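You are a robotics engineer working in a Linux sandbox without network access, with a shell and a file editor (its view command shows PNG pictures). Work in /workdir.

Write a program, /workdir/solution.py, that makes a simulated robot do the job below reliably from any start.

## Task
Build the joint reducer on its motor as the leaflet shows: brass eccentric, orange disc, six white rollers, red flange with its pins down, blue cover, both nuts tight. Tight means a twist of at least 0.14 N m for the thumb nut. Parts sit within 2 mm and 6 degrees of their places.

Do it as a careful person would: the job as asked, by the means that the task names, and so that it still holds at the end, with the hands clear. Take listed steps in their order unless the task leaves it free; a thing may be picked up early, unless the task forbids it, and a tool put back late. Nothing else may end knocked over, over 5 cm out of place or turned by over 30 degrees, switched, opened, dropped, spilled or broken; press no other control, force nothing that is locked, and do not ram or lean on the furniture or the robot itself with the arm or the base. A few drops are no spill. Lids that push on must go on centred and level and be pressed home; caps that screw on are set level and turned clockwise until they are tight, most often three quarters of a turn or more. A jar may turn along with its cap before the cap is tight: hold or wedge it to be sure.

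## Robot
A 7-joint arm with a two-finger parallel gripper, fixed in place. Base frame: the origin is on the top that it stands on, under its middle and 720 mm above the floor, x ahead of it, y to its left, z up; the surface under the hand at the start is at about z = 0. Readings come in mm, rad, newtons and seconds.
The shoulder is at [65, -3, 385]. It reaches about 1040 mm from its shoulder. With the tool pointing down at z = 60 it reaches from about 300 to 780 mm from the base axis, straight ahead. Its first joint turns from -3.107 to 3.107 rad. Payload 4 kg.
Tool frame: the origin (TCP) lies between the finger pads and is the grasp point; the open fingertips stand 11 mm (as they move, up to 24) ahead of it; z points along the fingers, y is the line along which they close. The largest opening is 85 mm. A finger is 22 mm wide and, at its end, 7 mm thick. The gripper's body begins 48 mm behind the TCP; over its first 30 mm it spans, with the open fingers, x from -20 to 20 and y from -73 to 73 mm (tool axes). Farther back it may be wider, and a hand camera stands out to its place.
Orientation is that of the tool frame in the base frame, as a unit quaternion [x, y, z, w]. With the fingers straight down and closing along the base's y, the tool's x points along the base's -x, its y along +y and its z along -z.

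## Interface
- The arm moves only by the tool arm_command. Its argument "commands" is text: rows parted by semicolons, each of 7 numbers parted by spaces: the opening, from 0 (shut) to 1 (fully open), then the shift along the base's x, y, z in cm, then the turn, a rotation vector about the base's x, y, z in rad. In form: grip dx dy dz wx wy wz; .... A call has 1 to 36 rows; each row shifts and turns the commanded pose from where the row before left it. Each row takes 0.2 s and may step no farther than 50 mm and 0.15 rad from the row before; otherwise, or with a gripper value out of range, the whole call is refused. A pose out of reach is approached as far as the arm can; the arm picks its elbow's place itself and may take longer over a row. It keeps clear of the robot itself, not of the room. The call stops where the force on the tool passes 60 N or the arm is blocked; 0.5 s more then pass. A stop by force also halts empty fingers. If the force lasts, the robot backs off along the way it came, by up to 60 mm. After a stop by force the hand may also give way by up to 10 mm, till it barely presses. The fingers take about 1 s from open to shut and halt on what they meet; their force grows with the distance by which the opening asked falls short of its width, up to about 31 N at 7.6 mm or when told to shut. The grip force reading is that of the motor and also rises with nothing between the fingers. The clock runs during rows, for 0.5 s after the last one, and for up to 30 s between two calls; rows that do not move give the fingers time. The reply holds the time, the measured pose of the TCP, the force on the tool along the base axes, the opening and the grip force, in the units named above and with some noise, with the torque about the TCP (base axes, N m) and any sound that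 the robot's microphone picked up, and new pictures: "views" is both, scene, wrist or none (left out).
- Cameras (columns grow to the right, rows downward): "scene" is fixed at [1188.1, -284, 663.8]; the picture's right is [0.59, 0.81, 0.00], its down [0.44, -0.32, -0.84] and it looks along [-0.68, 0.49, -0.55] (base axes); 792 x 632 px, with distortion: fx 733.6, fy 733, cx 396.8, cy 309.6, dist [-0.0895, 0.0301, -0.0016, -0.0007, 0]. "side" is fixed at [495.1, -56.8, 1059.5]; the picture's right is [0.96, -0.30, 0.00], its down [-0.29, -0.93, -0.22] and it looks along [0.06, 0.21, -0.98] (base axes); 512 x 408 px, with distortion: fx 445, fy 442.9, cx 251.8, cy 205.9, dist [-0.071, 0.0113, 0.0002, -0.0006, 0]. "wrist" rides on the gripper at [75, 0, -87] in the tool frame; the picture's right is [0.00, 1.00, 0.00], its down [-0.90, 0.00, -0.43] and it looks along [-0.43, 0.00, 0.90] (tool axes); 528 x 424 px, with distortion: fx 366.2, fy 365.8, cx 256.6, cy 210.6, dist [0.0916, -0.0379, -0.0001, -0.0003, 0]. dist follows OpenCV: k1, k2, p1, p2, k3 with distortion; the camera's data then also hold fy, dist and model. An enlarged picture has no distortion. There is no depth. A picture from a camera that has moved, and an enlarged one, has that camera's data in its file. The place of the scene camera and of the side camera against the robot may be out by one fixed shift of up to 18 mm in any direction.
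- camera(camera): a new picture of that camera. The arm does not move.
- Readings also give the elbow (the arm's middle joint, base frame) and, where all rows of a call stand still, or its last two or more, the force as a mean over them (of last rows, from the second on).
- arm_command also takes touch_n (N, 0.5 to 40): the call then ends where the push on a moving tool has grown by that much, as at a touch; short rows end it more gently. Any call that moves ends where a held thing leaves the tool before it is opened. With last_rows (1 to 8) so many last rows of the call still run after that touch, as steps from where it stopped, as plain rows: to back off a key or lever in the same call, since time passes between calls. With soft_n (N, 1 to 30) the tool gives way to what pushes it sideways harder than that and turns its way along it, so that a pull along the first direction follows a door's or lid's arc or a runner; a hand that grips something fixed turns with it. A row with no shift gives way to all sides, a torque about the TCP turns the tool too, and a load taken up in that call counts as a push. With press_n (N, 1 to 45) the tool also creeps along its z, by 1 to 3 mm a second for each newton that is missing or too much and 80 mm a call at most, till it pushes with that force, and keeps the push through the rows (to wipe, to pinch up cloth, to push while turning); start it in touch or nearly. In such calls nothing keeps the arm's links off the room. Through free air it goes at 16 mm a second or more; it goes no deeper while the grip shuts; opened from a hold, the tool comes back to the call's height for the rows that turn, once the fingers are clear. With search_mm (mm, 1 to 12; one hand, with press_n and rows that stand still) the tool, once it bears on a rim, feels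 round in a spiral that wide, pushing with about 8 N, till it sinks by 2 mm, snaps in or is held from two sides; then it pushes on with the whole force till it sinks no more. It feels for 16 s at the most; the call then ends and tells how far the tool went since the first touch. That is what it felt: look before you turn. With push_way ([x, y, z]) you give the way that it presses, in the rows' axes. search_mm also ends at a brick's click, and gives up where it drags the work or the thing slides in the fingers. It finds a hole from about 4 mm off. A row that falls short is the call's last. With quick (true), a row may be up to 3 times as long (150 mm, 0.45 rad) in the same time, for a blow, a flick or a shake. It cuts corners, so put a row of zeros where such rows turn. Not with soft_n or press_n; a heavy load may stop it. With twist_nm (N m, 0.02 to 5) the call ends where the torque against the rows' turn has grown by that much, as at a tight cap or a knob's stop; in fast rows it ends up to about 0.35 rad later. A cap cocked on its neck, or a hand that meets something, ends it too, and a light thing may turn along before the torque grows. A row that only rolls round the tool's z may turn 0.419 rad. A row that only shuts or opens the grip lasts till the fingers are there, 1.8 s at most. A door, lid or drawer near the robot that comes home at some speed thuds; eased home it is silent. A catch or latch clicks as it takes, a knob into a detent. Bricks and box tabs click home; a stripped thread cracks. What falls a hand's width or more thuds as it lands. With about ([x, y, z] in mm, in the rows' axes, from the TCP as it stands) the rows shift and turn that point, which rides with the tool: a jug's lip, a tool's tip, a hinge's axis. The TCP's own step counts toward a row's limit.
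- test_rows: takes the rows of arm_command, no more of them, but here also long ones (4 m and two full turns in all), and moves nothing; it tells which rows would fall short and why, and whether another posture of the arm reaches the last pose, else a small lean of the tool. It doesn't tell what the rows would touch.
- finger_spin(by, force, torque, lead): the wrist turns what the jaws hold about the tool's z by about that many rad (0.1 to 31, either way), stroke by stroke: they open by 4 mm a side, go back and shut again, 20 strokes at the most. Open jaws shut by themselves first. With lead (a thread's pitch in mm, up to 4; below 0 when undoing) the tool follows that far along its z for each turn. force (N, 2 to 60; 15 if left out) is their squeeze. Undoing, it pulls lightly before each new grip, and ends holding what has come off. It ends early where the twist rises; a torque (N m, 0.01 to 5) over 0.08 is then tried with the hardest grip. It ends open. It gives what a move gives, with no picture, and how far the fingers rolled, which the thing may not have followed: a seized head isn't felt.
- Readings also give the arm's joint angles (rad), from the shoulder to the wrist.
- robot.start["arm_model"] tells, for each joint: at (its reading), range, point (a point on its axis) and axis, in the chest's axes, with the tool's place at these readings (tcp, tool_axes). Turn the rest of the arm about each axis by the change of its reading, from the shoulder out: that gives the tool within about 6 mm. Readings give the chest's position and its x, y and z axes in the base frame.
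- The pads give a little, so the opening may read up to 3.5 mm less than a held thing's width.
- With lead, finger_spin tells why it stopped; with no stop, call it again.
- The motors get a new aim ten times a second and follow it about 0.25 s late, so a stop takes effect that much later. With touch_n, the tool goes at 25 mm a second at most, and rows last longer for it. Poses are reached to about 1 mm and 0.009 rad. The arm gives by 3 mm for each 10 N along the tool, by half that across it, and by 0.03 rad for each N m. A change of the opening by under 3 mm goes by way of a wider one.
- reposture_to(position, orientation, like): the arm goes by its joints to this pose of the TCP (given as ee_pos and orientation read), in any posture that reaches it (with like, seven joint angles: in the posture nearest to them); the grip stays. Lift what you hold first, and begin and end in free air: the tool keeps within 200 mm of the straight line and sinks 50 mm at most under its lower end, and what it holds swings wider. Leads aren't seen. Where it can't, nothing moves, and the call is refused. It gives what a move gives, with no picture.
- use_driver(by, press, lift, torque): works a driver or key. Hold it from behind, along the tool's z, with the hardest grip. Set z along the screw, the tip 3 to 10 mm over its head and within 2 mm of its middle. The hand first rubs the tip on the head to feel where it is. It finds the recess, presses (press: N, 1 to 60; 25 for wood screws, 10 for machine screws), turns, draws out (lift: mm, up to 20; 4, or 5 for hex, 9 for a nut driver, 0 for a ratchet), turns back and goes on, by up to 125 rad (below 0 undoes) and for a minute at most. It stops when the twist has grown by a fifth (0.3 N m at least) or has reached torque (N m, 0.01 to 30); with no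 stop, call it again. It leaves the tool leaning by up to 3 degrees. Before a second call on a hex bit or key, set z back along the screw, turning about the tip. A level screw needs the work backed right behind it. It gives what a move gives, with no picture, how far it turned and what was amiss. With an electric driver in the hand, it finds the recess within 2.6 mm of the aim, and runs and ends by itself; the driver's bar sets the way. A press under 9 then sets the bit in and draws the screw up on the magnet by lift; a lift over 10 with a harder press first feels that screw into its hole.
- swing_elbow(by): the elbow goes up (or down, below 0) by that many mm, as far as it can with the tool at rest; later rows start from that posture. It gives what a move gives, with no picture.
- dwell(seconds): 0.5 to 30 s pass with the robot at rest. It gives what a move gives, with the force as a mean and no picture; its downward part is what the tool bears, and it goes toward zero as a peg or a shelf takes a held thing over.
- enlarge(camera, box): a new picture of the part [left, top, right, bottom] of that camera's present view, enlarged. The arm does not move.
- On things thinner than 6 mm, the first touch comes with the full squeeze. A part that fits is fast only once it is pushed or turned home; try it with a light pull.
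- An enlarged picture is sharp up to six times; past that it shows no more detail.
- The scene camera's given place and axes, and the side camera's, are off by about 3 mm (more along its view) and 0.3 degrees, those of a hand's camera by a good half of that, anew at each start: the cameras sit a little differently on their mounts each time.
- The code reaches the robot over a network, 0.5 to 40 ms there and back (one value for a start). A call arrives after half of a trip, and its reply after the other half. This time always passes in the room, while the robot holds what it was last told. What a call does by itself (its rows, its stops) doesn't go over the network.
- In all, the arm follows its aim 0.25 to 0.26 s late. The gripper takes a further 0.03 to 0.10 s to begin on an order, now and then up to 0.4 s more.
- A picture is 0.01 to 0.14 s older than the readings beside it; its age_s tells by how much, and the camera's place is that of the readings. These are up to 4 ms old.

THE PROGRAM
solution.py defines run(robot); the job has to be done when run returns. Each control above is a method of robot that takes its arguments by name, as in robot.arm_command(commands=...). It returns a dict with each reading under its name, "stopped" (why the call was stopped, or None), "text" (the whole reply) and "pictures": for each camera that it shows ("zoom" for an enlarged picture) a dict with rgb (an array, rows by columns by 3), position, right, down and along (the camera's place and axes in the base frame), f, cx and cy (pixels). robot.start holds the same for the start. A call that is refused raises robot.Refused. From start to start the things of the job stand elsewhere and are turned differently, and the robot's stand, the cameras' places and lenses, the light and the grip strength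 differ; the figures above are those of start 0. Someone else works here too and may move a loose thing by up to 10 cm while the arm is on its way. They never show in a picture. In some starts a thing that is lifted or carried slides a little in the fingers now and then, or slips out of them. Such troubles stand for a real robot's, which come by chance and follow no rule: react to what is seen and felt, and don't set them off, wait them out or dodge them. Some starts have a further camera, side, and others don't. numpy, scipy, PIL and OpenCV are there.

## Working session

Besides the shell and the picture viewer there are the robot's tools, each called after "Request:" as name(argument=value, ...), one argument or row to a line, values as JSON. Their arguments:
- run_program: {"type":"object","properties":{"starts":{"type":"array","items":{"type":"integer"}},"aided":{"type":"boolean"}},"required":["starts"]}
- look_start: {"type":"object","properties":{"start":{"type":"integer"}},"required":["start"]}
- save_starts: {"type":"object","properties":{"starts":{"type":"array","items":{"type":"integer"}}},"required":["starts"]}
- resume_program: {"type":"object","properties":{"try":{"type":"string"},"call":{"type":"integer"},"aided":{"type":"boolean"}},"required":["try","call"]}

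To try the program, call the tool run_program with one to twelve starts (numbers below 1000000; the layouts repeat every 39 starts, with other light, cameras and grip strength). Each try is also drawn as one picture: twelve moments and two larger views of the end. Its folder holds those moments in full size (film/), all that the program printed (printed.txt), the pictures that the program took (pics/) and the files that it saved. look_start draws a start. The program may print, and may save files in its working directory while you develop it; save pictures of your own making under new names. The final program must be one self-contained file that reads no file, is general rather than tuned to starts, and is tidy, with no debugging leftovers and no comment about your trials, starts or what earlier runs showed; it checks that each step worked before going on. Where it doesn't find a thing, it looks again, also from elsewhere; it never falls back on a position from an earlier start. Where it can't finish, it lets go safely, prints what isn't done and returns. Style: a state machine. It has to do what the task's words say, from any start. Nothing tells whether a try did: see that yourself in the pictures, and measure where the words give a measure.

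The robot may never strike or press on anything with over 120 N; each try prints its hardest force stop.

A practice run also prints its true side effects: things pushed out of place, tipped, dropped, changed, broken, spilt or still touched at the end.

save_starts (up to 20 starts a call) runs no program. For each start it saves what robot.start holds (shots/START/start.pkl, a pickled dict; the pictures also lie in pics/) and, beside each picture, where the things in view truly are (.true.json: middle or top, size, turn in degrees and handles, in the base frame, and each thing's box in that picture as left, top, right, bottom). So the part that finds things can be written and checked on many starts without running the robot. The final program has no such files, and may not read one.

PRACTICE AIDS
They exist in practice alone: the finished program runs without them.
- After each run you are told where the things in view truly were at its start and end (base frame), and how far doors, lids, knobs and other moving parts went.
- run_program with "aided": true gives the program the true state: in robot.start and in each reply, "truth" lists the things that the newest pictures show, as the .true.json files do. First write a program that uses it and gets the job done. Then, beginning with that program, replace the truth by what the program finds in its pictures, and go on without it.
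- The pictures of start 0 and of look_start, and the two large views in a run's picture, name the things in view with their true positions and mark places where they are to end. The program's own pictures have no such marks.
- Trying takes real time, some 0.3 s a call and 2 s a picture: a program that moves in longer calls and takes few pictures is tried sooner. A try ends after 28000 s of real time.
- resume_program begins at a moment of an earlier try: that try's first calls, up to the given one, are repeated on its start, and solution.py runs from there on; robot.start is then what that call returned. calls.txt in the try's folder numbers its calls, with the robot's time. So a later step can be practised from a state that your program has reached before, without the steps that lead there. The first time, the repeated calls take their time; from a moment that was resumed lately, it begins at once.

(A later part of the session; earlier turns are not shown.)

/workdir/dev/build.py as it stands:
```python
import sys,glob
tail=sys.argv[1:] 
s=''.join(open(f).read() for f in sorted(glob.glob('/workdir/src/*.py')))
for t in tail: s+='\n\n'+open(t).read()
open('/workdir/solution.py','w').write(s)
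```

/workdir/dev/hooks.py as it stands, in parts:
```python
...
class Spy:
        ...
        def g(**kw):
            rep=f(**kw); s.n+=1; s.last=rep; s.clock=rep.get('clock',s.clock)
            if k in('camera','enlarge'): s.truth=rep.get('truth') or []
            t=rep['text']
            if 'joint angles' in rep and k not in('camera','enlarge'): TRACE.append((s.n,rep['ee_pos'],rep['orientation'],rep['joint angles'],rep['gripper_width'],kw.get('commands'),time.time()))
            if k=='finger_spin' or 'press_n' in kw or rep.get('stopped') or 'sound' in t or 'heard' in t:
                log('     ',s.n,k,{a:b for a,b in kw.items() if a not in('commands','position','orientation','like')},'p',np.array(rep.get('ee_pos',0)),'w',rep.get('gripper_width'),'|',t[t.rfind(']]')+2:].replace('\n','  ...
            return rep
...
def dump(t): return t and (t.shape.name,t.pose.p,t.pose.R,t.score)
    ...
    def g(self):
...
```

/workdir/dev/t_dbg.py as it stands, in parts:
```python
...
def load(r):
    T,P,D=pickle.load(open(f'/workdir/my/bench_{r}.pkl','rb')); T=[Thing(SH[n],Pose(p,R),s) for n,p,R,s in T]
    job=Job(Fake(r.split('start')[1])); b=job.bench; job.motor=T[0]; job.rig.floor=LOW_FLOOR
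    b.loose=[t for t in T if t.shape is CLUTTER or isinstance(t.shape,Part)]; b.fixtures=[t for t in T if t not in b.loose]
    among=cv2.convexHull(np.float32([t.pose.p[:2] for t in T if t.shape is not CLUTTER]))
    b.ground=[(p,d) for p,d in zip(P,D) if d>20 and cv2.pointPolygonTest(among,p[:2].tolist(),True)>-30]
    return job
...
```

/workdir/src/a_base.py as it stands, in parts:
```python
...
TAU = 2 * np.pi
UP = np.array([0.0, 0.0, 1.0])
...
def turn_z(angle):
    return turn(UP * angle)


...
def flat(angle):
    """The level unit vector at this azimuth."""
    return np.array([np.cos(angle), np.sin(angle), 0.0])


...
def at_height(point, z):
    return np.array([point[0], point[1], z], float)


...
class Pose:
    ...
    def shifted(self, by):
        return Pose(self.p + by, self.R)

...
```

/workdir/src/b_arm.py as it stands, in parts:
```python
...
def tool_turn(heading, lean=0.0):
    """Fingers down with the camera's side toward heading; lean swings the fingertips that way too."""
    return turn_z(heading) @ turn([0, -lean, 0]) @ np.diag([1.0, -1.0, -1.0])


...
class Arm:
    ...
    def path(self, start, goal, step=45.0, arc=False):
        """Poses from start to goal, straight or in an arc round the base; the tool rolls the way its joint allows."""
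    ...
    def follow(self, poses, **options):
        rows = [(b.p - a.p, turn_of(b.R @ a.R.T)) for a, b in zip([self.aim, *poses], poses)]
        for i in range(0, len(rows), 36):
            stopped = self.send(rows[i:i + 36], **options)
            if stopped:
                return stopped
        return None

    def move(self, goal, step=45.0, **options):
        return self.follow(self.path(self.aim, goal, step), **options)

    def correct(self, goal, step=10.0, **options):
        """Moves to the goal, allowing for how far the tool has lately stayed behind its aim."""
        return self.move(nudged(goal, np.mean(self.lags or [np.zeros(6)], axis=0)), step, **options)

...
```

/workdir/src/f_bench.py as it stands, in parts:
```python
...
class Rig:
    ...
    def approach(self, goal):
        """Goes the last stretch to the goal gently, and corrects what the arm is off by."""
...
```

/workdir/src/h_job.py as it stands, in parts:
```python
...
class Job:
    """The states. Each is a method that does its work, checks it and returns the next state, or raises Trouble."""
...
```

```bash
cd /workdir; cat > dev/x_dith.py <<'E'
def dither(arm,amp,cycles,zs=0.0,per=4):
    n=cycles*per; c=arm.aim
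    pts=[c.shifted(amp*(1-k/n)*(flat(k*TAU/per)+zs*UP*np.cos(k*TAU/per+.8))) for k in range(1,n+1)]
    arm.follow(pts)
def find_motor(self):
    rig,arm=self.rig,self.arm; rng=np.random.default_rng(1); res={}
    for r,b in ((430,.1),(560,-.2),(620,-.5),(520,-.4)):
        for mode in ('app','d2x5','d1.4x4','d2x5z','d1.5x3p6'):
            goal=Pose(at_height(arm.shoulder+r*flat(b),320)+rng.normal(size=3)*8,tool_turn(b+rng.normal()*.4))
            arm.follow(arm.path(arm.aim,goal.shifted(UP*14+70*flat(rng.uniform(0,TAU))),arc=True)); arm.move(goal.shifted(UP*14)); es=[]
            err=lambda g:es.append(turn_z(-b)@(arm.pose.p-g.p))
            if mode=='app': rig.approach(goal); err(goal); err(goal); err(goal); arm.correct(goal.shifted(-14*UP),4.0,touch_n=8)
            else:
                d={'d2x5':(2,5),'d1.4x4':(1.4,4),'d2x5z':(2,5,.6),'d1.5x3p6':(1.5,3,0,6)}[mode]
                arm.move(goal,5.0,touch_n=6); err(goal); dither(arm,*d); err(goal)
                arm.move(arm.aim.shifted(goal.p-arm.pose.p)); dither(arm,*d); err(goal)
                arm.move(arm.aim.shifted(-14*UP),4.0,touch_n=8)
            err(goal.shifted(-14*UP)); res.setdefault(mode,[]).append(es)
    pickle.dump(res,open('res.pkl','wb'))
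    return None
Job.find_motor=find_motor
E
python3 dev/build.py dev/hooks.py dev/x_dith.py
```

```text
(no output)
```

Request:
run_program(
  starts=[3,8],
)

```text
start 3: the program ran to its end; ended at 265 s after 142 calls; force stops 0; side effects: none; picture: runs/023_start3/film.png
truly, at the start (base frame, mm): brass eccentric middle [815.0, 203.0, 6.0], turned 100.0 degrees; lobed disc middle [655.0, 183.0, 22.0], turned -14.0 degrees; ring roller middle [397.0, 371.0, 10.0], turned -132.0 degrees; ring roller middle [382.0, 60.0, 10.0], turned -177.0 degrees; ring roller middle [424.0, 440.0, 10.0], turned 78.0 degrees; ring roller middle [255.0, 353.0, 10.0], turned -44.0 degrees; ring roller middle [323.0, 119.0, 10.0], turned 91.0 degrees; ring roller middle [471.0, 164.0, 10.0], turned 44.0 degrees; output flange middle [545.0, 400.0, 20.0], turned 42.0 degrees; reducer cover middle [830.0, 394.0, 9.0], turned 58.0 degrees; thumb nut middle [274.0, 304.0, 11.0], turned 63.0 degrees; thumb nut middle [522.0, 90.0, 13.0], turned -71.0 degrees; disc holder middle [641.0, 154.0, 11.0], turned -29.0 degrees
truly, at the end (base frame, mm): brass eccentric middle [815.0, 203.0, 6.0], turned 100.0 degrees; lobed disc middle [655.0, 183.0, 22.0], turned -14.0 degrees; ring roller middle [397.0, 371.0, 10.0], turned -132.0 degrees; ring roller middle [382.0, 60.0, 10.0], turned -177.0 degrees; ring roller middle [424.0, 440.0, 10.0], turned 78.0 degrees; ring roller middle [255.0, 353.0, 10.0], turned -44.0 degrees; ring roller middle [323.0, 119.0, 10.0], turned 91.0 degrees; ring roller middle [471.0, 164.0, 10.0], turned 44.0 degrees; output flange middle [545.0, 400.0, 20.0], turned 42.0 degrees; reducer cover middle [830.0, 394.0, 9.0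], turned 58.0 degrees; thumb nut middle [274.0, 304.0, 11.0], turned 63.0 degrees; thumb nut middle [522.0, 90.0, 13.0], turned -71.0 degrees
Not done: eccentric, disc, roller, roller, roller, roller, roller, roller, flange, cover, nut, nut
calls 142 cpu 1

start 8: the program ran to its end; ended at 266 s after 146 calls; force stops 0; side effects: none; picture: runs/023_start8/film.png
truly, at the start (base frame, mm): brass eccentric middle [590.0, 207.0, 6.0], turned 177.0 degrees; lobed disc middle [650.0, 352.0, 22.0], turned 44.0 degrees; ring roller middle [335.0, 293.0, 19.0], turned 61.0 degrees; ring roller middle [345.0, 53.0, 10.0], turned -177.0 degrees; ring roller middle [430.0, 230.0, 10.0], turned 37.0 degrees; ring roller middle [552.0, 347.0, 10.0], turned 65.0 degrees; ring roller middle [437.0, 311.0, 10.0], turned 100.0 degrees; ring roller middle [507.0, 426.0, 10.0], turned -157.0 degrees; output flange middle [500.0, 150.0, 20.0], turned 10.0 degrees; reducer cover middle [804.0, 320.0, 9.0], turned 89.0 degrees; thumb nut middle [486.0, 324.0, 13.0], turned 56.0 degrees; thumb nut middle [427.0, 392.0, 13.0], turned -44.0 degrees; peg holder middle [346.0, 259.0, 8.0], turned 0.0 degrees; disc holder middle [667.0, 326.0, 11.0], turned 29.0 degrees
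truly, at the end (base frame, mm): brass eccentric middle [590.0, 207.0, 6.0], turned 177.0 degrees; lobed disc middle [650.0, 352.0, 22.0], turned 44.0 degrees; ring roller middle [335.0, 293.0, 19.0], turned 61.0 degrees; ring roller middle [345.0, 53.0, 10.0], turned -177.0 degrees; ring roller middle [430.0, 230.0, 10.0], turned 37.0 degrees; ring roller middle [552.0, 347.0, 10.0], turned 65.0 degrees; ring roller middle [437.0, 311.0, 10.0], turned 100.0 degrees; ring roller middle [507.0, 426.0, 10.0], turned -157.0 degrees; output flange middle [500.0, 150.0, 20.0], turned 10.0 degrees; reducer cover middle [804.0, 320.0, 9.0], turned 89.0 degrees; thumb nut middle [486.0, 324.0, 13.0], turned 56.0 degrees; thumb nut middle [427.0, 392.0, 13.0], turned -44.0 degrees
Not done: eccentric, disc, roller, roller, roller, roller, roller, roller, flange, cover, nut, nut
calls 146 cpu 2
```

```bash
cd /workdir; python3 - <<'E'
import pickle,glob,numpy as np
np.set_printoptions(precision=2,suppress=True,linewidth=200)
R=[pickle.load(open(f,'rb')) for f in sorted(glob.glob('runs/023_*/res.pkl'))]
for m in R[0]:
    a=np.array(sum((r[m] for r in R),[])); print(m,'rms',*np.sqrt((a**2).mean(0)),'mean',a.mean(0)[1],a.mean(0)[3])
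E
```

```text
app rms [0.48 0.45 0.36] [0.48 0.45 0.36] [0.48 0.45 0.36] [0.64 0.27 0.43] mean [0.15 0.12 0.15] [-0.23 -0.11 -0.08]
d2x5 rms [0.92 0.88 0.48] [0.66 0.74 0.69] [0.34 0.45 0.36] [0.66 0.92 0.73] mean [0.34 0.19 0.39] [ 0.03 -0.18 -0.24]
d1.4x4 rms [0.69 1.07 0.76] [0.5  0.85 0.68] [0.62 0.58 0.38] [0.35 0.46 1.04] mean [0.23 0.1  0.11] [-0.09  0.08 -0.64]
d2x5z rms [0.69 0.75 0.97] [0.54 0.72 0.71] [0.55 0.41 0.53] [0.77 0.33 0.68] mean [0.26 0.15 0.36] [-0.01 -0.15 -0.06]
d1.5x3p6 rms [0.64 0.95 0.93] [0.38 0.74 0.83] [0.14 0.54 0.68] [0.6  0.48 0.62] mean [ 0.27 -0.03  0.36] [-0.07  0.3  -0.36]
```

```bash
cd /workdir && wc -l src/*.py dev/*.py | tail -60
```

```text
   191 src/g_plan.py
   354 src/h_job.py
     5 dev/build.py
    84 dev/collect.py
    18 dev/digest.py
    30 dev/dimfit.py
    63 dev/e1.py
    92 dev/e2.py
     6 dev/ed.py
    48 dev/exlib.py
    96 dev/hooks.py
    32 dev/lib.py
    27 dev/lib2.py
    17 dev/mont.py
    26 dev/resume.py
    24 dev/t_ba.py
    14 dev/t_cal.py
    11 dev/t_closed.py
    28 dev/t_clue.py
    17 dev/t_col.py
    22 dev/t_dbg.py
    13 dev/t_dbg2.py
    22 dev/t_dim_motor.py
    16 dev/t_dim_motor2.py
    21 dev/t_dim_motor3.py
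    52 dev/t_dim_parts.py
    13 dev/t_ecc.py
    25 dev/t_ecc2.py
    17 dev/t_fix.py
    15 dev/t_fl.py
    10 dev/t_fl2.py
    19 dev/t_fl3.py
    12 dev/t_flat.py
    14 dev/t_hand.py
    18 dev/t_hue.py
     9 dev/t_ins.py
    10 dev/t_ins2.py
     8 dev/t_look.py
     7 dev/t_mem.py
    13 dev/t_mosaic.py
    34 dev/t_motor0.py
    27 dev/t_parts.py
     9 dev/t_ped.py
    30 dev/t_plan.py
     5 dev/t_prof.py
    24 dev/t_route.py
    23 dev/t_stats.py
     7 dev/t_trace.py
    14 dev/t_x.py
    19 dev/t_yaw.py
    27 dev/truthful.py
    56 dev/x_asm.py
    21 dev/x_dith.py
     8 dev/x_fl.py
    17 dev/x_resume.py
    12 dev/x_settle.py
    18 dev/x_sing.py
     1 dev/x_stop.py
    10 dev/x_survey.py
  3049 total
```

```bash
cd /workdir && cat src/a_base.py src/b_arm.py src/c_shapes.py
```

```text
"""Builds the joint reducer on its motor: eccentric, disc, six rollers, flange, cover, two thumb nuts.

Lengths are in mm and angles in rad, in the robot's base frame unless said otherwise.
"""
from contextlib import suppress
from dataclasses import dataclass, field, replace
from functools import cached_property, lru_cache
from itertools import islice, product

import cv2
import numpy as np
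from scipy import ndimage, optimize
from scipy.spatial.transform import Rotation

TAU = 2 * np.pi
UP = np.array([0.0, 0.0, 1.0])


class Trouble(Exception):
    """A step did not work out; the state machine decides what to do about it."""


class NoWay(Trouble):
    """The hand cannot be brought to a pose."""


class Dropped(Trouble):
    """The part has left the fingers."""


# ---------------------------------------------------------------- geometry

def unit(v):
    v = np.asarray(v, float)
    return v / np.maximum(np.linalg.norm(v, axis=-1, keepdims=True), 1e-9)


def wrap(angle, period=TAU):
    return (angle + period / 2) % period - period / 2


def turn(vector):
    return cv2.Rodrigues(np.asarray(vector, float))[0]


def turn_z(angle):
    return turn(UP * angle)


def turn_of(matrix):
    return Rotation.from_matrix(matrix).as_rotvec()


def flat(angle):
    """The level unit vector at this azimuth."""
    return np.array([np.cos(angle), np.sin(angle), 0.0])


def azimuth(v):
    return np.arctan2(v[1], v[0])


def angle_between(a, b):
    return np.arctan2(np.linalg.norm(np.cross(a, b)), np.dot(a, b))


def swing(a, b):
    """The shortest turn, as a rotation vector, that takes direction a to b."""
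    axis = np.cross(a, b)
    if np.linalg.norm(axis) < 1e-9:
        axis = np.cross(a, flat(1.0))
    return unit(axis) * angle_between(a, b)


def apart(a, b):
    """The level distance between two points."""
    return np.hypot(a[0] - b[0], a[1] - b[1])


def at_height(point, z):
    return np.array([point[0], point[1], z], float)


@dataclass(frozen=True)
class Pose:
    p: np.ndarray
    R: np.ndarray = field(default_factory=lambda: np.eye(3))

    def __matmul__(self, other):
        if isinstance(other, Pose):
            return Pose(self.p + self.R @ other.p, self.R @ other.R)
        return self.p + np.asarray(other, float) @ self.R.T

    def inverse(self):
        return Pose(-self.R.T @ self.p, self.R.T)

    def shifted(self, by):
        return Pose(self.p + by, self.R)

    def turned(self, vector):
        return Pose(self.p, turn(vector) @ self.R)

    @property
    def axis(self):
        return self.R[:, 2]

    @property
    def yaw(self):
        """The turn about the vertical that is left once the z axis is swung to the vertical."""
        vertical = UP if self.axis[2] >= 0 else -UP
        return azimuth(turn(swing(self.axis, vertical)) @ self.R[:, 0])


def nudged(pose, change):
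    """The pose after a small shift and turn, both in the base frame."""
    return Pose(pose.p + change[:3], turn(change[3:6]) @ pose.R)


# ---------------------------------------------------------------- arm

UPPER_ARM, FOREARM, HAND_LENGTH = 420.8, 314.4, 309.5
FULL_OPENING = 85.0
CAMERA_SLANT = 0.4447
CAMERA_IN_TOOL = Pose(np.array([75.0, 0.0, -87.0]), turn([0, -CAMERA_SLANT, 0]) @ turn_z(np.pi / 2))
STILL = (np.zeros(3), np.zeros(3))


def tool_turn(heading, lean=0.0):
    """Fingers down with the camera's side toward heading; lean swings the fingertips that way too."""
    return turn_z(heading) @ turn([0, -lean, 0]) @ np.diag([1.0, -1.0, -1.0])


def lean_and_heading(pose):
    lean = swing(-UP, pose.axis)
    return lean, azimuth(turn(-lean) @ pose.R[:, 0])


def stated_camera(picture):
    axes = np.column_stack([picture["right"], picture["down"], picture["along"]])
    return Pose(np.array(picture["position"], float), Rotation.from_matrix(axes).as_matrix())


class Arm:
    """Moves the tool and keeps the latest readings, brought in line with the places given for the hand camera."""

    def __init__(self, robot):
        self.robot = robot
        self.bias = np.zeros(6)
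        self.note(robot.start)
        true = stated_camera(robot.start["pictures"]["wrist"]) @ CAMERA_IN_TOOL.inverse()
        self.bias = np.concatenate([true.p - self.pose.p, turn_of(true.R @ self.pose.R.T)])
        self.note(robot.start)
        self.aim, self.lags = self.pose, []
        self.shoulder = np.array(robot.start["chest position"]) + at_height(robot.start["arm_model"]["point"][0], 0)
        self.opening, self.load_width = FULL_OPENING, 0.0

    def note(self, reply):
        read = Pose(np.array(reply["ee_pos"], float), Rotation.from_quat(reply["orientation"]).as_matrix())
        self.pose = nudged(read, self.bias)
        self.force = np.array(reply["force"], float)
        self.width = reply["gripper_width"]
        self.joints = np.array(reply["joint angles"])
        return reply

    def bearing(self, point):
        return azimuth(point - self.shoulder)

    def posture(self, pose):
        """With the elbow up: the wrist's reach, the upper arm's tilt, the wrist's bend forward and aside, and its roll."""
        span = pose.p - HAND_LENGTH * pose.axis - self.shoulder
        reach = np.linalg.norm(span)
        at_wrist, at_shoulder = (np.arccos(np.clip((near ** 2 + reach ** 2 - far ** 2) / (2 * near * reach), -1, 1))
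                                 for near, far in ((FOREARM, UPPER_ARM), (UPPER_ARM, FOREARM)))
        normal = flat(azimuth(span) + np.pi / 2)
        forearm = turn(normal * at_wrist) @ span / reach
        bend = swing(forearm, pose.axis)
        forward, aside = bend @ normal, np.cross(normal, bend) @ forearm
        hinge = unit(bend) if forward > 0.1 else normal
        roll = np.arctan2(np.cross(hinge, pose.R[:, 1]) @ pose.axis, -hinge @ pose.R[:, 1])
        return reach, angle_between(UP, span) - at_shoulder, forward, aside, roll

    def ease(self, pose):
        """How far a pose is from the arm's limits: 1 is comfortable, below 0 is to be avoided."""
        reach, tilt, forward, aside, roll = self.posture(pose)
        unbent = (forward - 0.12) / 0.4
        if reach > 620 and abs(aside) < 0.2 and forward > -0.4:
            unbent = max(unbent, 0.3)
        return min(1.0, unbent, (729 - reach) / 30, (reach - 255) / 40, (tilt - 0.05) / 0.3, (1.95 - np.hypot(forward, aside)) / 0.2,
                   (apart(pose.p - HAND_LENGTH * pose.axis, self.shoulder) - 130) / 60, (2.7 - abs(roll)) / 0.5)

    def path(self, start, goal, step=45.0, arc=False):
        """Poses from start to goal, straight or in an arc round the base; the tool rolls the way its joint allows."""
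        (lean, heading), (last_lean, last_heading) = lean_and_heading(start), lean_and_heading(goal)
        bearing, last_bearing = self.bearing(start.p), self.bearing(goal.p)
        sweep = wrap(last_bearing - bearing)
        roll = wrap(last_heading - heading)
        if abs(roll) > 0.5:
            roll = wrap(last_heading - last_bearing) - wrap(heading - bearing) + sweep
        radius, last_radius = apart(start.p, self.shoulder), apart(goal.p, self.shoulder)
        length = np.linalg.norm(goal.p - start.p) + arc * 0.3 * abs(sweep) * max(radius, last_radius)
        count = int(max(1, np.ceil(length / step), np.ceil((abs(roll) + np.linalg.norm(last_lean - lean)) / 0.14)))
        poses = []
        for t in np.arange(1, count + 1) / count:
            point = start.p + t * (goal.p - start.p)
            if arc:
                point = at_height(self.shoulder + (radius + t * (last_radius - radius)) * flat(bearing + t * sweep), point[2])
            poses.append(Pose(point, turn(lean + t * (last_lean - lean)) @ tool_turn(heading + t * roll)))
        return poses

    def send(self, rows, **options):
        """Runs rows of (shift, turn) with the present opening; returns why they were stopped, or None."""
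        grip = self.opening / FULL_OPENING
        text = "; ".join(" ".join(f"{x:.5f}" for x in (grip, *np.divide(shift, 10), *spin)) for shift, spin in rows)
        stopped = self.note(self.robot.arm_command(commands=text, **options))["stopped"]
        for shift, spin in rows:
            self.aim = self.aim.shifted(shift).turned(spin)
        if not stopped and self.off(self.aim, 4.0, 0.03):
            self.note(self.robot.dwell(seconds=1.0))
        if stopped or self.off(self.aim, 8.0, 0.06):
            self.aim, self.lags = self.pose, []
        else:
            far = np.linalg.norm(np.sum([shift for shift, _ in rows], axis=0)) > 70
            self.lags = [*([] if far else self.lags[-3:]), (*(self.aim.p - self.pose.p), *turn_of(self.aim.R @ self.pose.R.T))]
        if self.width < 0.55 * self.load_width - 1:
            raise Dropped("the part slipped out of the fingers")
        return stopped

    def off(self, pose, distance, angle):
        return np.linalg.norm(pose.p - self.pose.p) > distance or np.linalg.norm(turn_of(pose.R @ self.pose.R.T)) > angle

    def follow(self, poses, **options):
        rows = [(b.p - a.p, turn_of(b.R @ a.R.T)) for a, b in zip([self.aim, *poses], poses)]
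        for i in range(0, len(rows), 36):
            stopped = self.send(rows[i:i + 36], **options)
            if stopped:
                return stopped
        return None

    def move(self, goal, step=45.0, **options):
        return self.follow(self.path(self.aim, goal, step), **options)

    def correct(self, goal, step=10.0, **options):
        """Moves to the goal, allowing for how far the tool has lately stayed behind its aim."""
        return self.move(nudged(goal, np.mean(self.lags or [np.zeros(6)], axis=0)), step, **options)

    def press(self, rows, **options):
        """Runs rows while the tool pushes downward with a set force."""
        self.send(rows, push_way=[0, 0, -1], **options)
        self.aim, self.lags = self.pose, []

    def grip(self, opening):
        self.opening, self.load_width = float(np.clip(opening, 0, FULL_OPENING)), 0.0
        self.send([STILL])
        return self.width

    def spin(self, **options):
        """Turns what the fingers hold, stroke by stroke, and lets go; returns why it stopped, or None."""
        self.load_width = 0.0
        reply = self.note(self.robot.finger_spin(**options))
        self.aim, self.lags, self.opening = self.pose, [], self.width
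        return reply["stopped"]

    def twisted(self):
        """Whether the elbow or the wrist has swung out of the usual posture."""
        return self.joints[5] < -0.5 or np.any(abs(self.joints[[2, 4, 6]]) > (1.3, 2.0, 2.9))

    def reposture(self, pose):
        like = [self.bearing(pose.p), 0.8, 0.0, 1.5, 0.0, 0.8, 0.0]
        self.note(self.robot.reposture_to(position=pose.p.tolist(), like=like,
                                          orientation=Rotation.from_matrix(pose.R).as_quat().tolist()))
        self.aim, self.lags = self.pose, []


# ---------------------------------------------------------------- shapes

SKIN = 0.05
CHANCE = 0.25


def slab(starts, runs, low, high):
    """The shares of the runs at which they enter and leave the span from low to high."""
    runs = np.where(runs == 0, 1e-9, runs)
    a, b = (low + SKIN - starts) / runs, (high - SKIN - starts) / runs
    return np.maximum(np.minimum(a, b), 0), np.minimum(np.maximum(a, b), 1)


@dataclass(frozen=True)
class Drum:
    """An upright cylinder with chamfered rims."""
    radius: float
    low: float
    high: float
    chamfer: float = 0.0
    x: float = 0.0
    y: float = 0.0

    def distance(self, points):
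        out = np.hypot(points[..., 0] - self.x, points[..., 1] - self.y) - self.radius
        over = np.maximum(points[..., 2] - self.high, self.low - points[..., 2])
        inside = np.maximum(np.maximum(out, over), (out + over + self.chamfer) * 0.7071)
        return np.where((out > 0) & (over > 0), np.maximum(np.hypot(out, over), inside), inside)

    def crosses(self, starts, runs):
        """Which of the lines from the starts along the runs pass through it; both are given axis by axis."""
        x, y, crossing = starts[0] - self.x, starts[1] - self.y, False
        square = runs[0] ** 2 + runs[1] ** 2 + 1e-9
        nearest = -(x * runs[0] + y * runs[1]) / square
        for narrower, shorter in {(self.chamfer, 0.0), (0.0, self.chamfer)}:
            half = np.sqrt(np.maximum(nearest ** 2 + ((self.radius - narrower - SKIN) ** 2 - x * x - y * y) / square, 0))
            enter, leave = slab(starts[2], runs[2], self.low + shorter, self.high - shorter)
            crossing |= np.maximum(enter, nearest - half) < np.minimum(leave, nearest + half)
        return crossing

    def edges(self, eye):
        c = self.chamfer
        rims = {(self.radius, self.high - c), (self.radius - c, self.high), (self.radius, self.low + c),
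                (self.radius - c, self.low)}
        found = [ring(radius, z, self.x, self.y) for radius, z in sorted(rims)]
        middle = np.array([self.x, self.y, 0.0])
        if apart(eye, middle) > 1.5 * self.radius:
            for side in (-1, 1):
                foot = middle + self.radius * flat(azimuth(eye - middle) + side * np.arccos(self.radius / apart(eye, middle)))
                found.append(line(foot + UP * (self.low + c), foot + UP * (self.high - c)))
        return found

    def surface(self, spacing):
        rim = [self.radius * flat(a) for a in spaced(0, TAU * self.radius, spacing) / self.radius]
        return np.array([point + (self.x, self.y, z) for point in rim for z in spaced(self.low, self.high, spacing)])


@dataclass(frozen=True)
class Block:
    """A box between two corners, tilted about x."""
    low: tuple
    high: tuple
    tilt: float = 0.0

    def distance(self, points):
        if self.tilt:
            points = points @ turn([self.tilt, 0, 0])
        x, y, z = (np.maximum(points[..., k] - self.high[k], self.low[k] - points[..., k]) for k in range(3))
        outside = np.sqrt(np.maximum(x, 0) ** 2 + np.maximum(y, 0) ** 2 + np.maximum(z, 0) ** 2)
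        return outside + np.minimum(np.maximum(np.maximum(x, y), z), 0)

    def crosses(self, starts, runs):
        if self.tilt:
            starts, runs = turn([-self.tilt, 0, 0]) @ starts, turn([-self.tilt, 0, 0]) @ runs
        enter, leave = slab(starts, runs, np.array(self.low)[:, None], np.array(self.high)[:, None])
        return enter.max(axis=0) < leave.min(axis=0)

    def edges(self, eye):
        corners = [np.where(np.unravel_index(i, (2, 2, 2)), self.high, self.low) for i in range(8)]
        return [line(corners[i], corners[i | bit]) for i in range(8) for bit in (1, 2, 4) if not i & bit]

    def surface(self, spacing):
        grid = np.array(list(product(*(spaced(a, b, spacing) for a, b in zip(self.low, self.high)))))
        grid = grid @ turn([-self.tilt, 0, 0])
        return grid[self.distance(grid) > -1e-6]


def spaced(start, end, spacing):
    return np.linspace(start, end, int(np.ceil((end - start) / spacing)) + 1)


def ring(radius, z, x=0.0, y=0.0, start=0.0, end=TAU):
    """An edge is an array of samples: a point, then the step along the edge that the sample stands for."""
    count = int(np.clip(radius * (end - start) / 0.9, 8, 72))
    angles = start + (np.arange(count) + 0.5) * (end - start) / count
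    cos, sin, step = np.cos(angles), np.sin(angles), radius * (end - start) / count
    return np.column_stack([x + radius * cos, y + radius * sin, 0 * cos + z, -step * sin, step * cos, 0 * cos])


def line(a, b):
    a, b = np.array(a, float), np.array(b, float)
    count = int(np.clip(np.linalg.norm(b - a) / 0.9, 2, 24))
    points = a + np.outer((np.arange(count) + 0.5) / count, b - a)
    return np.hstack([points, np.tile((b - a) / count, (count, 1))])


@dataclass(frozen=True, eq=False)
class Shape:
    """Solids that hide and obstruct, and further edges such as those of holes."""
    name: str
    solids: tuple
    marks: tuple = ()
    outlined: int = None

    def distance(self, points):
        return np.min([solid.distance(points) for solid in self.solids], axis=0)

    def edges(self, eye):
        return np.vstack([*self.marks, *(edge for solid in self.solids[:self.outlined] for edge in solid.edges(eye))])

    @cached_property
    def surface(self):
        return np.vstack([solid.surface(4.0 if isinstance(solid, Drum) else 40.0) for solid in self.solids])

    @cached_property
    def knobs(self):
        """Its pins, posts and bolts, which may be taken for small parts."""
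        return Shape("knobs", tuple(solid for solid in self.solids if isinstance(solid, Drum) and solid.radius < 13))

    @cached_property
    def size(self):
        """The radius of the ball round its origin that holds it."""
        return np.linalg.norm(self.surface, axis=1).max()


@dataclass(frozen=True, eq=False)
class Part(Shape):
    """A shape to be fitted: the fingers take its band and reach depth below the band's top."""
    band: Drum = None
    depth: float = 0.0
    fold: int = 24
    reversible: bool = False
    lobed: bool = False

    def turns(self):
        """The turns about its axis that leave it the same."""
        return [Pose(np.zeros(3), turn_z(k * TAU / self.fold)) for k in range(self.fold)]


@dataclass(eq=False)
class Thing:
    shape: Shape
    pose: Pose
    score: float = 1.0
    shown: float = 0.0
    refusals: int = 0

    @property
    def evidence(self):
        """Score is the share of its outline that pictures bear out and shown the length that they could: this beyond chance."""
        return (self.score - CHANCE) * self.shown

    def distance(self, points, beyond=np.inf):
        """The points' distances from it; those that are sure to exceed beyond are given as that."""
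        near = (points - self.pose.p) ** 2 @ np.ones(3) < (self.shape.size + beyond) ** 2
        distances = np.full(points.shape[:-1], beyond)
        if near.any():
            distances[near] = self.shape.distance(self.pose.inverse() @ points[near])
        return distances

    def crosses(self, starts, runs):
        """Which of the lines from the starts along the runs pass through it."""
        starts, runs = (self.pose.inverse() @ starts).T, (runs @ self.pose.R).T
        nearest = starts - runs * np.clip((starts * runs).sum(axis=0) / (runs ** 2).sum(axis=0), -1, 0)
        if not np.any((nearest ** 2).sum(axis=0) < self.shape.size ** 2):
            return False
        return np.any([solid.crosses(starts, runs) for solid in self.shape.solids], axis=0)


def circle_of(count, radius):
    return [tuple(radius * flat(k * TAU / count)[:2]) for k in range(count)]


def d_outline(radius, across, z, x=0.0):
    """The edge of a circle with a flat toward +x."""
    angle = np.arccos(across / radius)
    end = radius * np.sin(angle)
    return ring(radius, z, x, 0, angle, TAU - angle), line((x + across, -end, z), (x + across, end, z))


def lobed_outline(z):
    angles = np.linspace(0, TAU, 101)
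    radii = 25.4 + 2.54 * np.cos(5 * angles) - 0.16 * np.cos(10 * angles)
    corners = np.column_stack([radii * np.cos(angles), radii * np.sin(angles), 0 * angles + z])
    return np.hstack([(corners[1:] + corners[:-1]) / 2, np.diff(corners, axis=0)])


def printed_frame(half, low, high):
    """The lower edge and the sides of an oblong on a leaflet's face."""
    corners = Pose(1.5 * UP, turn([LEAFLET_SLOPE, 0, 0])) @ [(-half, high, 0), (-half, low, 0), (half, low, 0), (half, high, 0)]
    return [line(a, b) for a, b in zip(corners, corners[1:])]


# The motor's frame lies on the bench under its shaft, with x along the two studs, toward the shaft's flat.
PLATE_TOP, PIN_CIRCLE, THROW = 72.0, 33.0, 2.5
PIN_HEIGHT, STUD_HEIGHT, SHAFT_HEIGHT = 28.0, 37.5, 18.8
MOTOR = Shape("motor", (
    Drum(41.85, 64.3, PLATE_TOP), Block((-54.1, -49, 0), (54.1, 49, 8.2)),
    *(Drum(2.97, 69, PLATE_TOP + (PIN_HEIGHT if k % 3 else STUD_HEIGHT), 1.35 if k % 3 else 1.0, *at)
      for k, at in enumerate(circle_of(6, PIN_CIRCLE))),
    *(Drum(4.15, 7, 11.6, 0, x, y) for x in (-46, 46) for y in (-41, 41)),
    Drum(3.95, 69, PLATE_TOP + SHAFT_HEIGHT, 1.0), Block((-29, -29, 8), (29, 29, 64))), outlined=12)
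SHAFT_END = Shape("shaft", (Drum(2.5, 80, PLATE_TOP + SHAFT_HEIGHT - 0.1),),
                  (*d_outline(2.95, 2.0, PLATE_TOP + SHAFT_HEIGHT), *d_outline(3.95, 3.0, PLATE_TOP + SHAFT_HEIGHT - 1)), 0)

LOBE_CONTACT = 8.6

# A part's frame lies at its middle, with z up as it is to be fitted.
ECCENTRIC = Part("eccentric", (Drum(8.97, -6, 6, 0.7),), (*d_outline(4.95, 3.97, 6, THROW), *d_outline(4.95, 3.97, -6, THROW)),
                 band=Drum(8.97, -6, 6), depth=8.0, fold=1, reversible=True)
ECCENTRIC_TOP = Shape("eccentric's top", (Drum(8.9, -6, 4.5),), (
    ring(8.97, 5.3), ring(8.27, 6), *d_outline(4.95, 3.97, 6, THROW), *d_outline(4.35, 3.37, 5.4, THROW)), 0)
DISC = Part("disc", (Drum(23, -5, 4.4), *(Drum(10, -5, 4.4, 0, *at) for at in circle_of(5, 18))),
            (lobed_outline(4.5), ring(9.58, 5), *(ring(5.8, 5, *at) for at in circle_of(5, 18))), 0,
            band=Drum(26.9, -5, 5, x=THROW), depth=8.0, fold=5, reversible=True, lobed=True)
ROLLER = Part("roller", (Drum(6.97, -10, 10, 0.6),), tuple(ring(radius, end * z) for radius, z in ((3.8, 10), (3.2, 9.4)) for end in (-1, 1)),
              band=Drum(6.97, -10, 10), depth=7.0, reversible=True)
FLANGE = Part("flange", (Drum(22.45, -10.6, -4.6), Drum(10, -6, 19.5, 0.8),
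                         *(Drum(2.95, -19.5, -10, 0.8, *at) for at in circle_of(5, 18))),
              band=Drum(10, -4, 19.5), depth=13.0, fold=5)
FLANGE_PINS = Shape("pins", FLANGE.solids[::-1], outlined=5)
COVER = Part("cover", (Drum(40.85, -9, -3.3), Drum(16.3, -3.4, 9)),
             (ring(11.5, 9), *(ring(3.9, -3.3, *at) for at in circle_of(6, 33.2))),
             band=Drum(16.3, -3, 9), depth=9.5, fold=6)
NUT = Part("nut", (Drum(12.1, 3.1, 13), Drum(6.95, -13, 4, 0.5)), (ring(3.6, -13),), band=Drum(12.1, 3.1, 13), depth=8.0)

# A leaflet's frame lies at the middle of its lower edge; the space behind it counts as taken.
BOARD_TOP, LEAFLET_SLOPE = 9.0, np.radians(60.4)
LEAFLET = Shape("leaflet", (Block((-210, 0, -150), (210, 305, 0.7), LEAFLET_SLOPE), Block((-450, 230, 0), (450, 400, 700))),
                (*printed_frame(210, 0, 303), *printed_frame(201.8, 8.2, 270)), 0)
PEG_BOARD = Shape("peg board", (Block((-58, -70, 0), (58, 70, BOARD_TOP)),))
DISC_HOLDER = Shape("disc holder", (Block((-38, -70, 0), (38, 70, BOARD_TOP)),
                                    *(Drum(radius, 0, top, 0, 0, y) for radius, top in ((12, 17), (5, 22)) for y in (-31, 31))), outlined=1)
CLUTTER = Shape("clutter", (Drum(16, 0, 35),))
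PEDESTAL = Shape("pedestal", (Block((-97, -124, 65), (129, 219, 102)), Drum(112, 0, 66), Drum(52, 100, 440, 0, 60, 0),
                              Drum(45, 100, 900, 0, -42, 170)))


def fingertip(opening):
    """How far the fingertips stand ahead of the tool's origin."""
    return np.sqrt(57.5 ** 2 - (opening / 2 - 5.7) ** 2) - 33.5


@lru_cache
def hand_shape(opening):
    tip, face = fingertip(opening), opening / 2
    finger = [(11, face, face + 7.5, tip - 38, tip), (7, face, face + 13.5, tip - 38, tip - 6.5),
              (14, face + 1, face + 18, tip - 50, tip - 38), (14, face + 1, face + 31, tip - 60, tip - 45),
              (20, 8, min(74, 58 + face), -90, tip - 60)]
    blocks = [Block((-half, min(side * inner, side * outer), back), (half, max(side * inner, side * outer), front))
              for half, inner, outer, back, front in finger for side in (-1, 1)]
    return Shape("hand", (*blocks, Drum(41, -190, -85), Block((30, -25, -122), (97, 25, -82)), Drum(48, -350, -170),
                          Block((30, -50, -175), (77, 50, -138)), Block((-55, -20, -130), (-30, 20, -85))))


@lru_cache
def hand_points(opening):
    """Points on the hand, and the margin that each is to keep: little at the fingertips, more farther up."""
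    points = np.vstack([solid.surface(4.0 if i < 4 else 8.0 if i < 8 else 17.0 if i < 12 else 26.0)
                        for i, solid in enumerate(hand_shape(opening).solids)])
    points = points[hand_shape(opening).distance(points) > -0.5]
    return points, np.interp(fingertip(opening) - points[:, 2], (25, 60, 150), (0, 2, 8))
```

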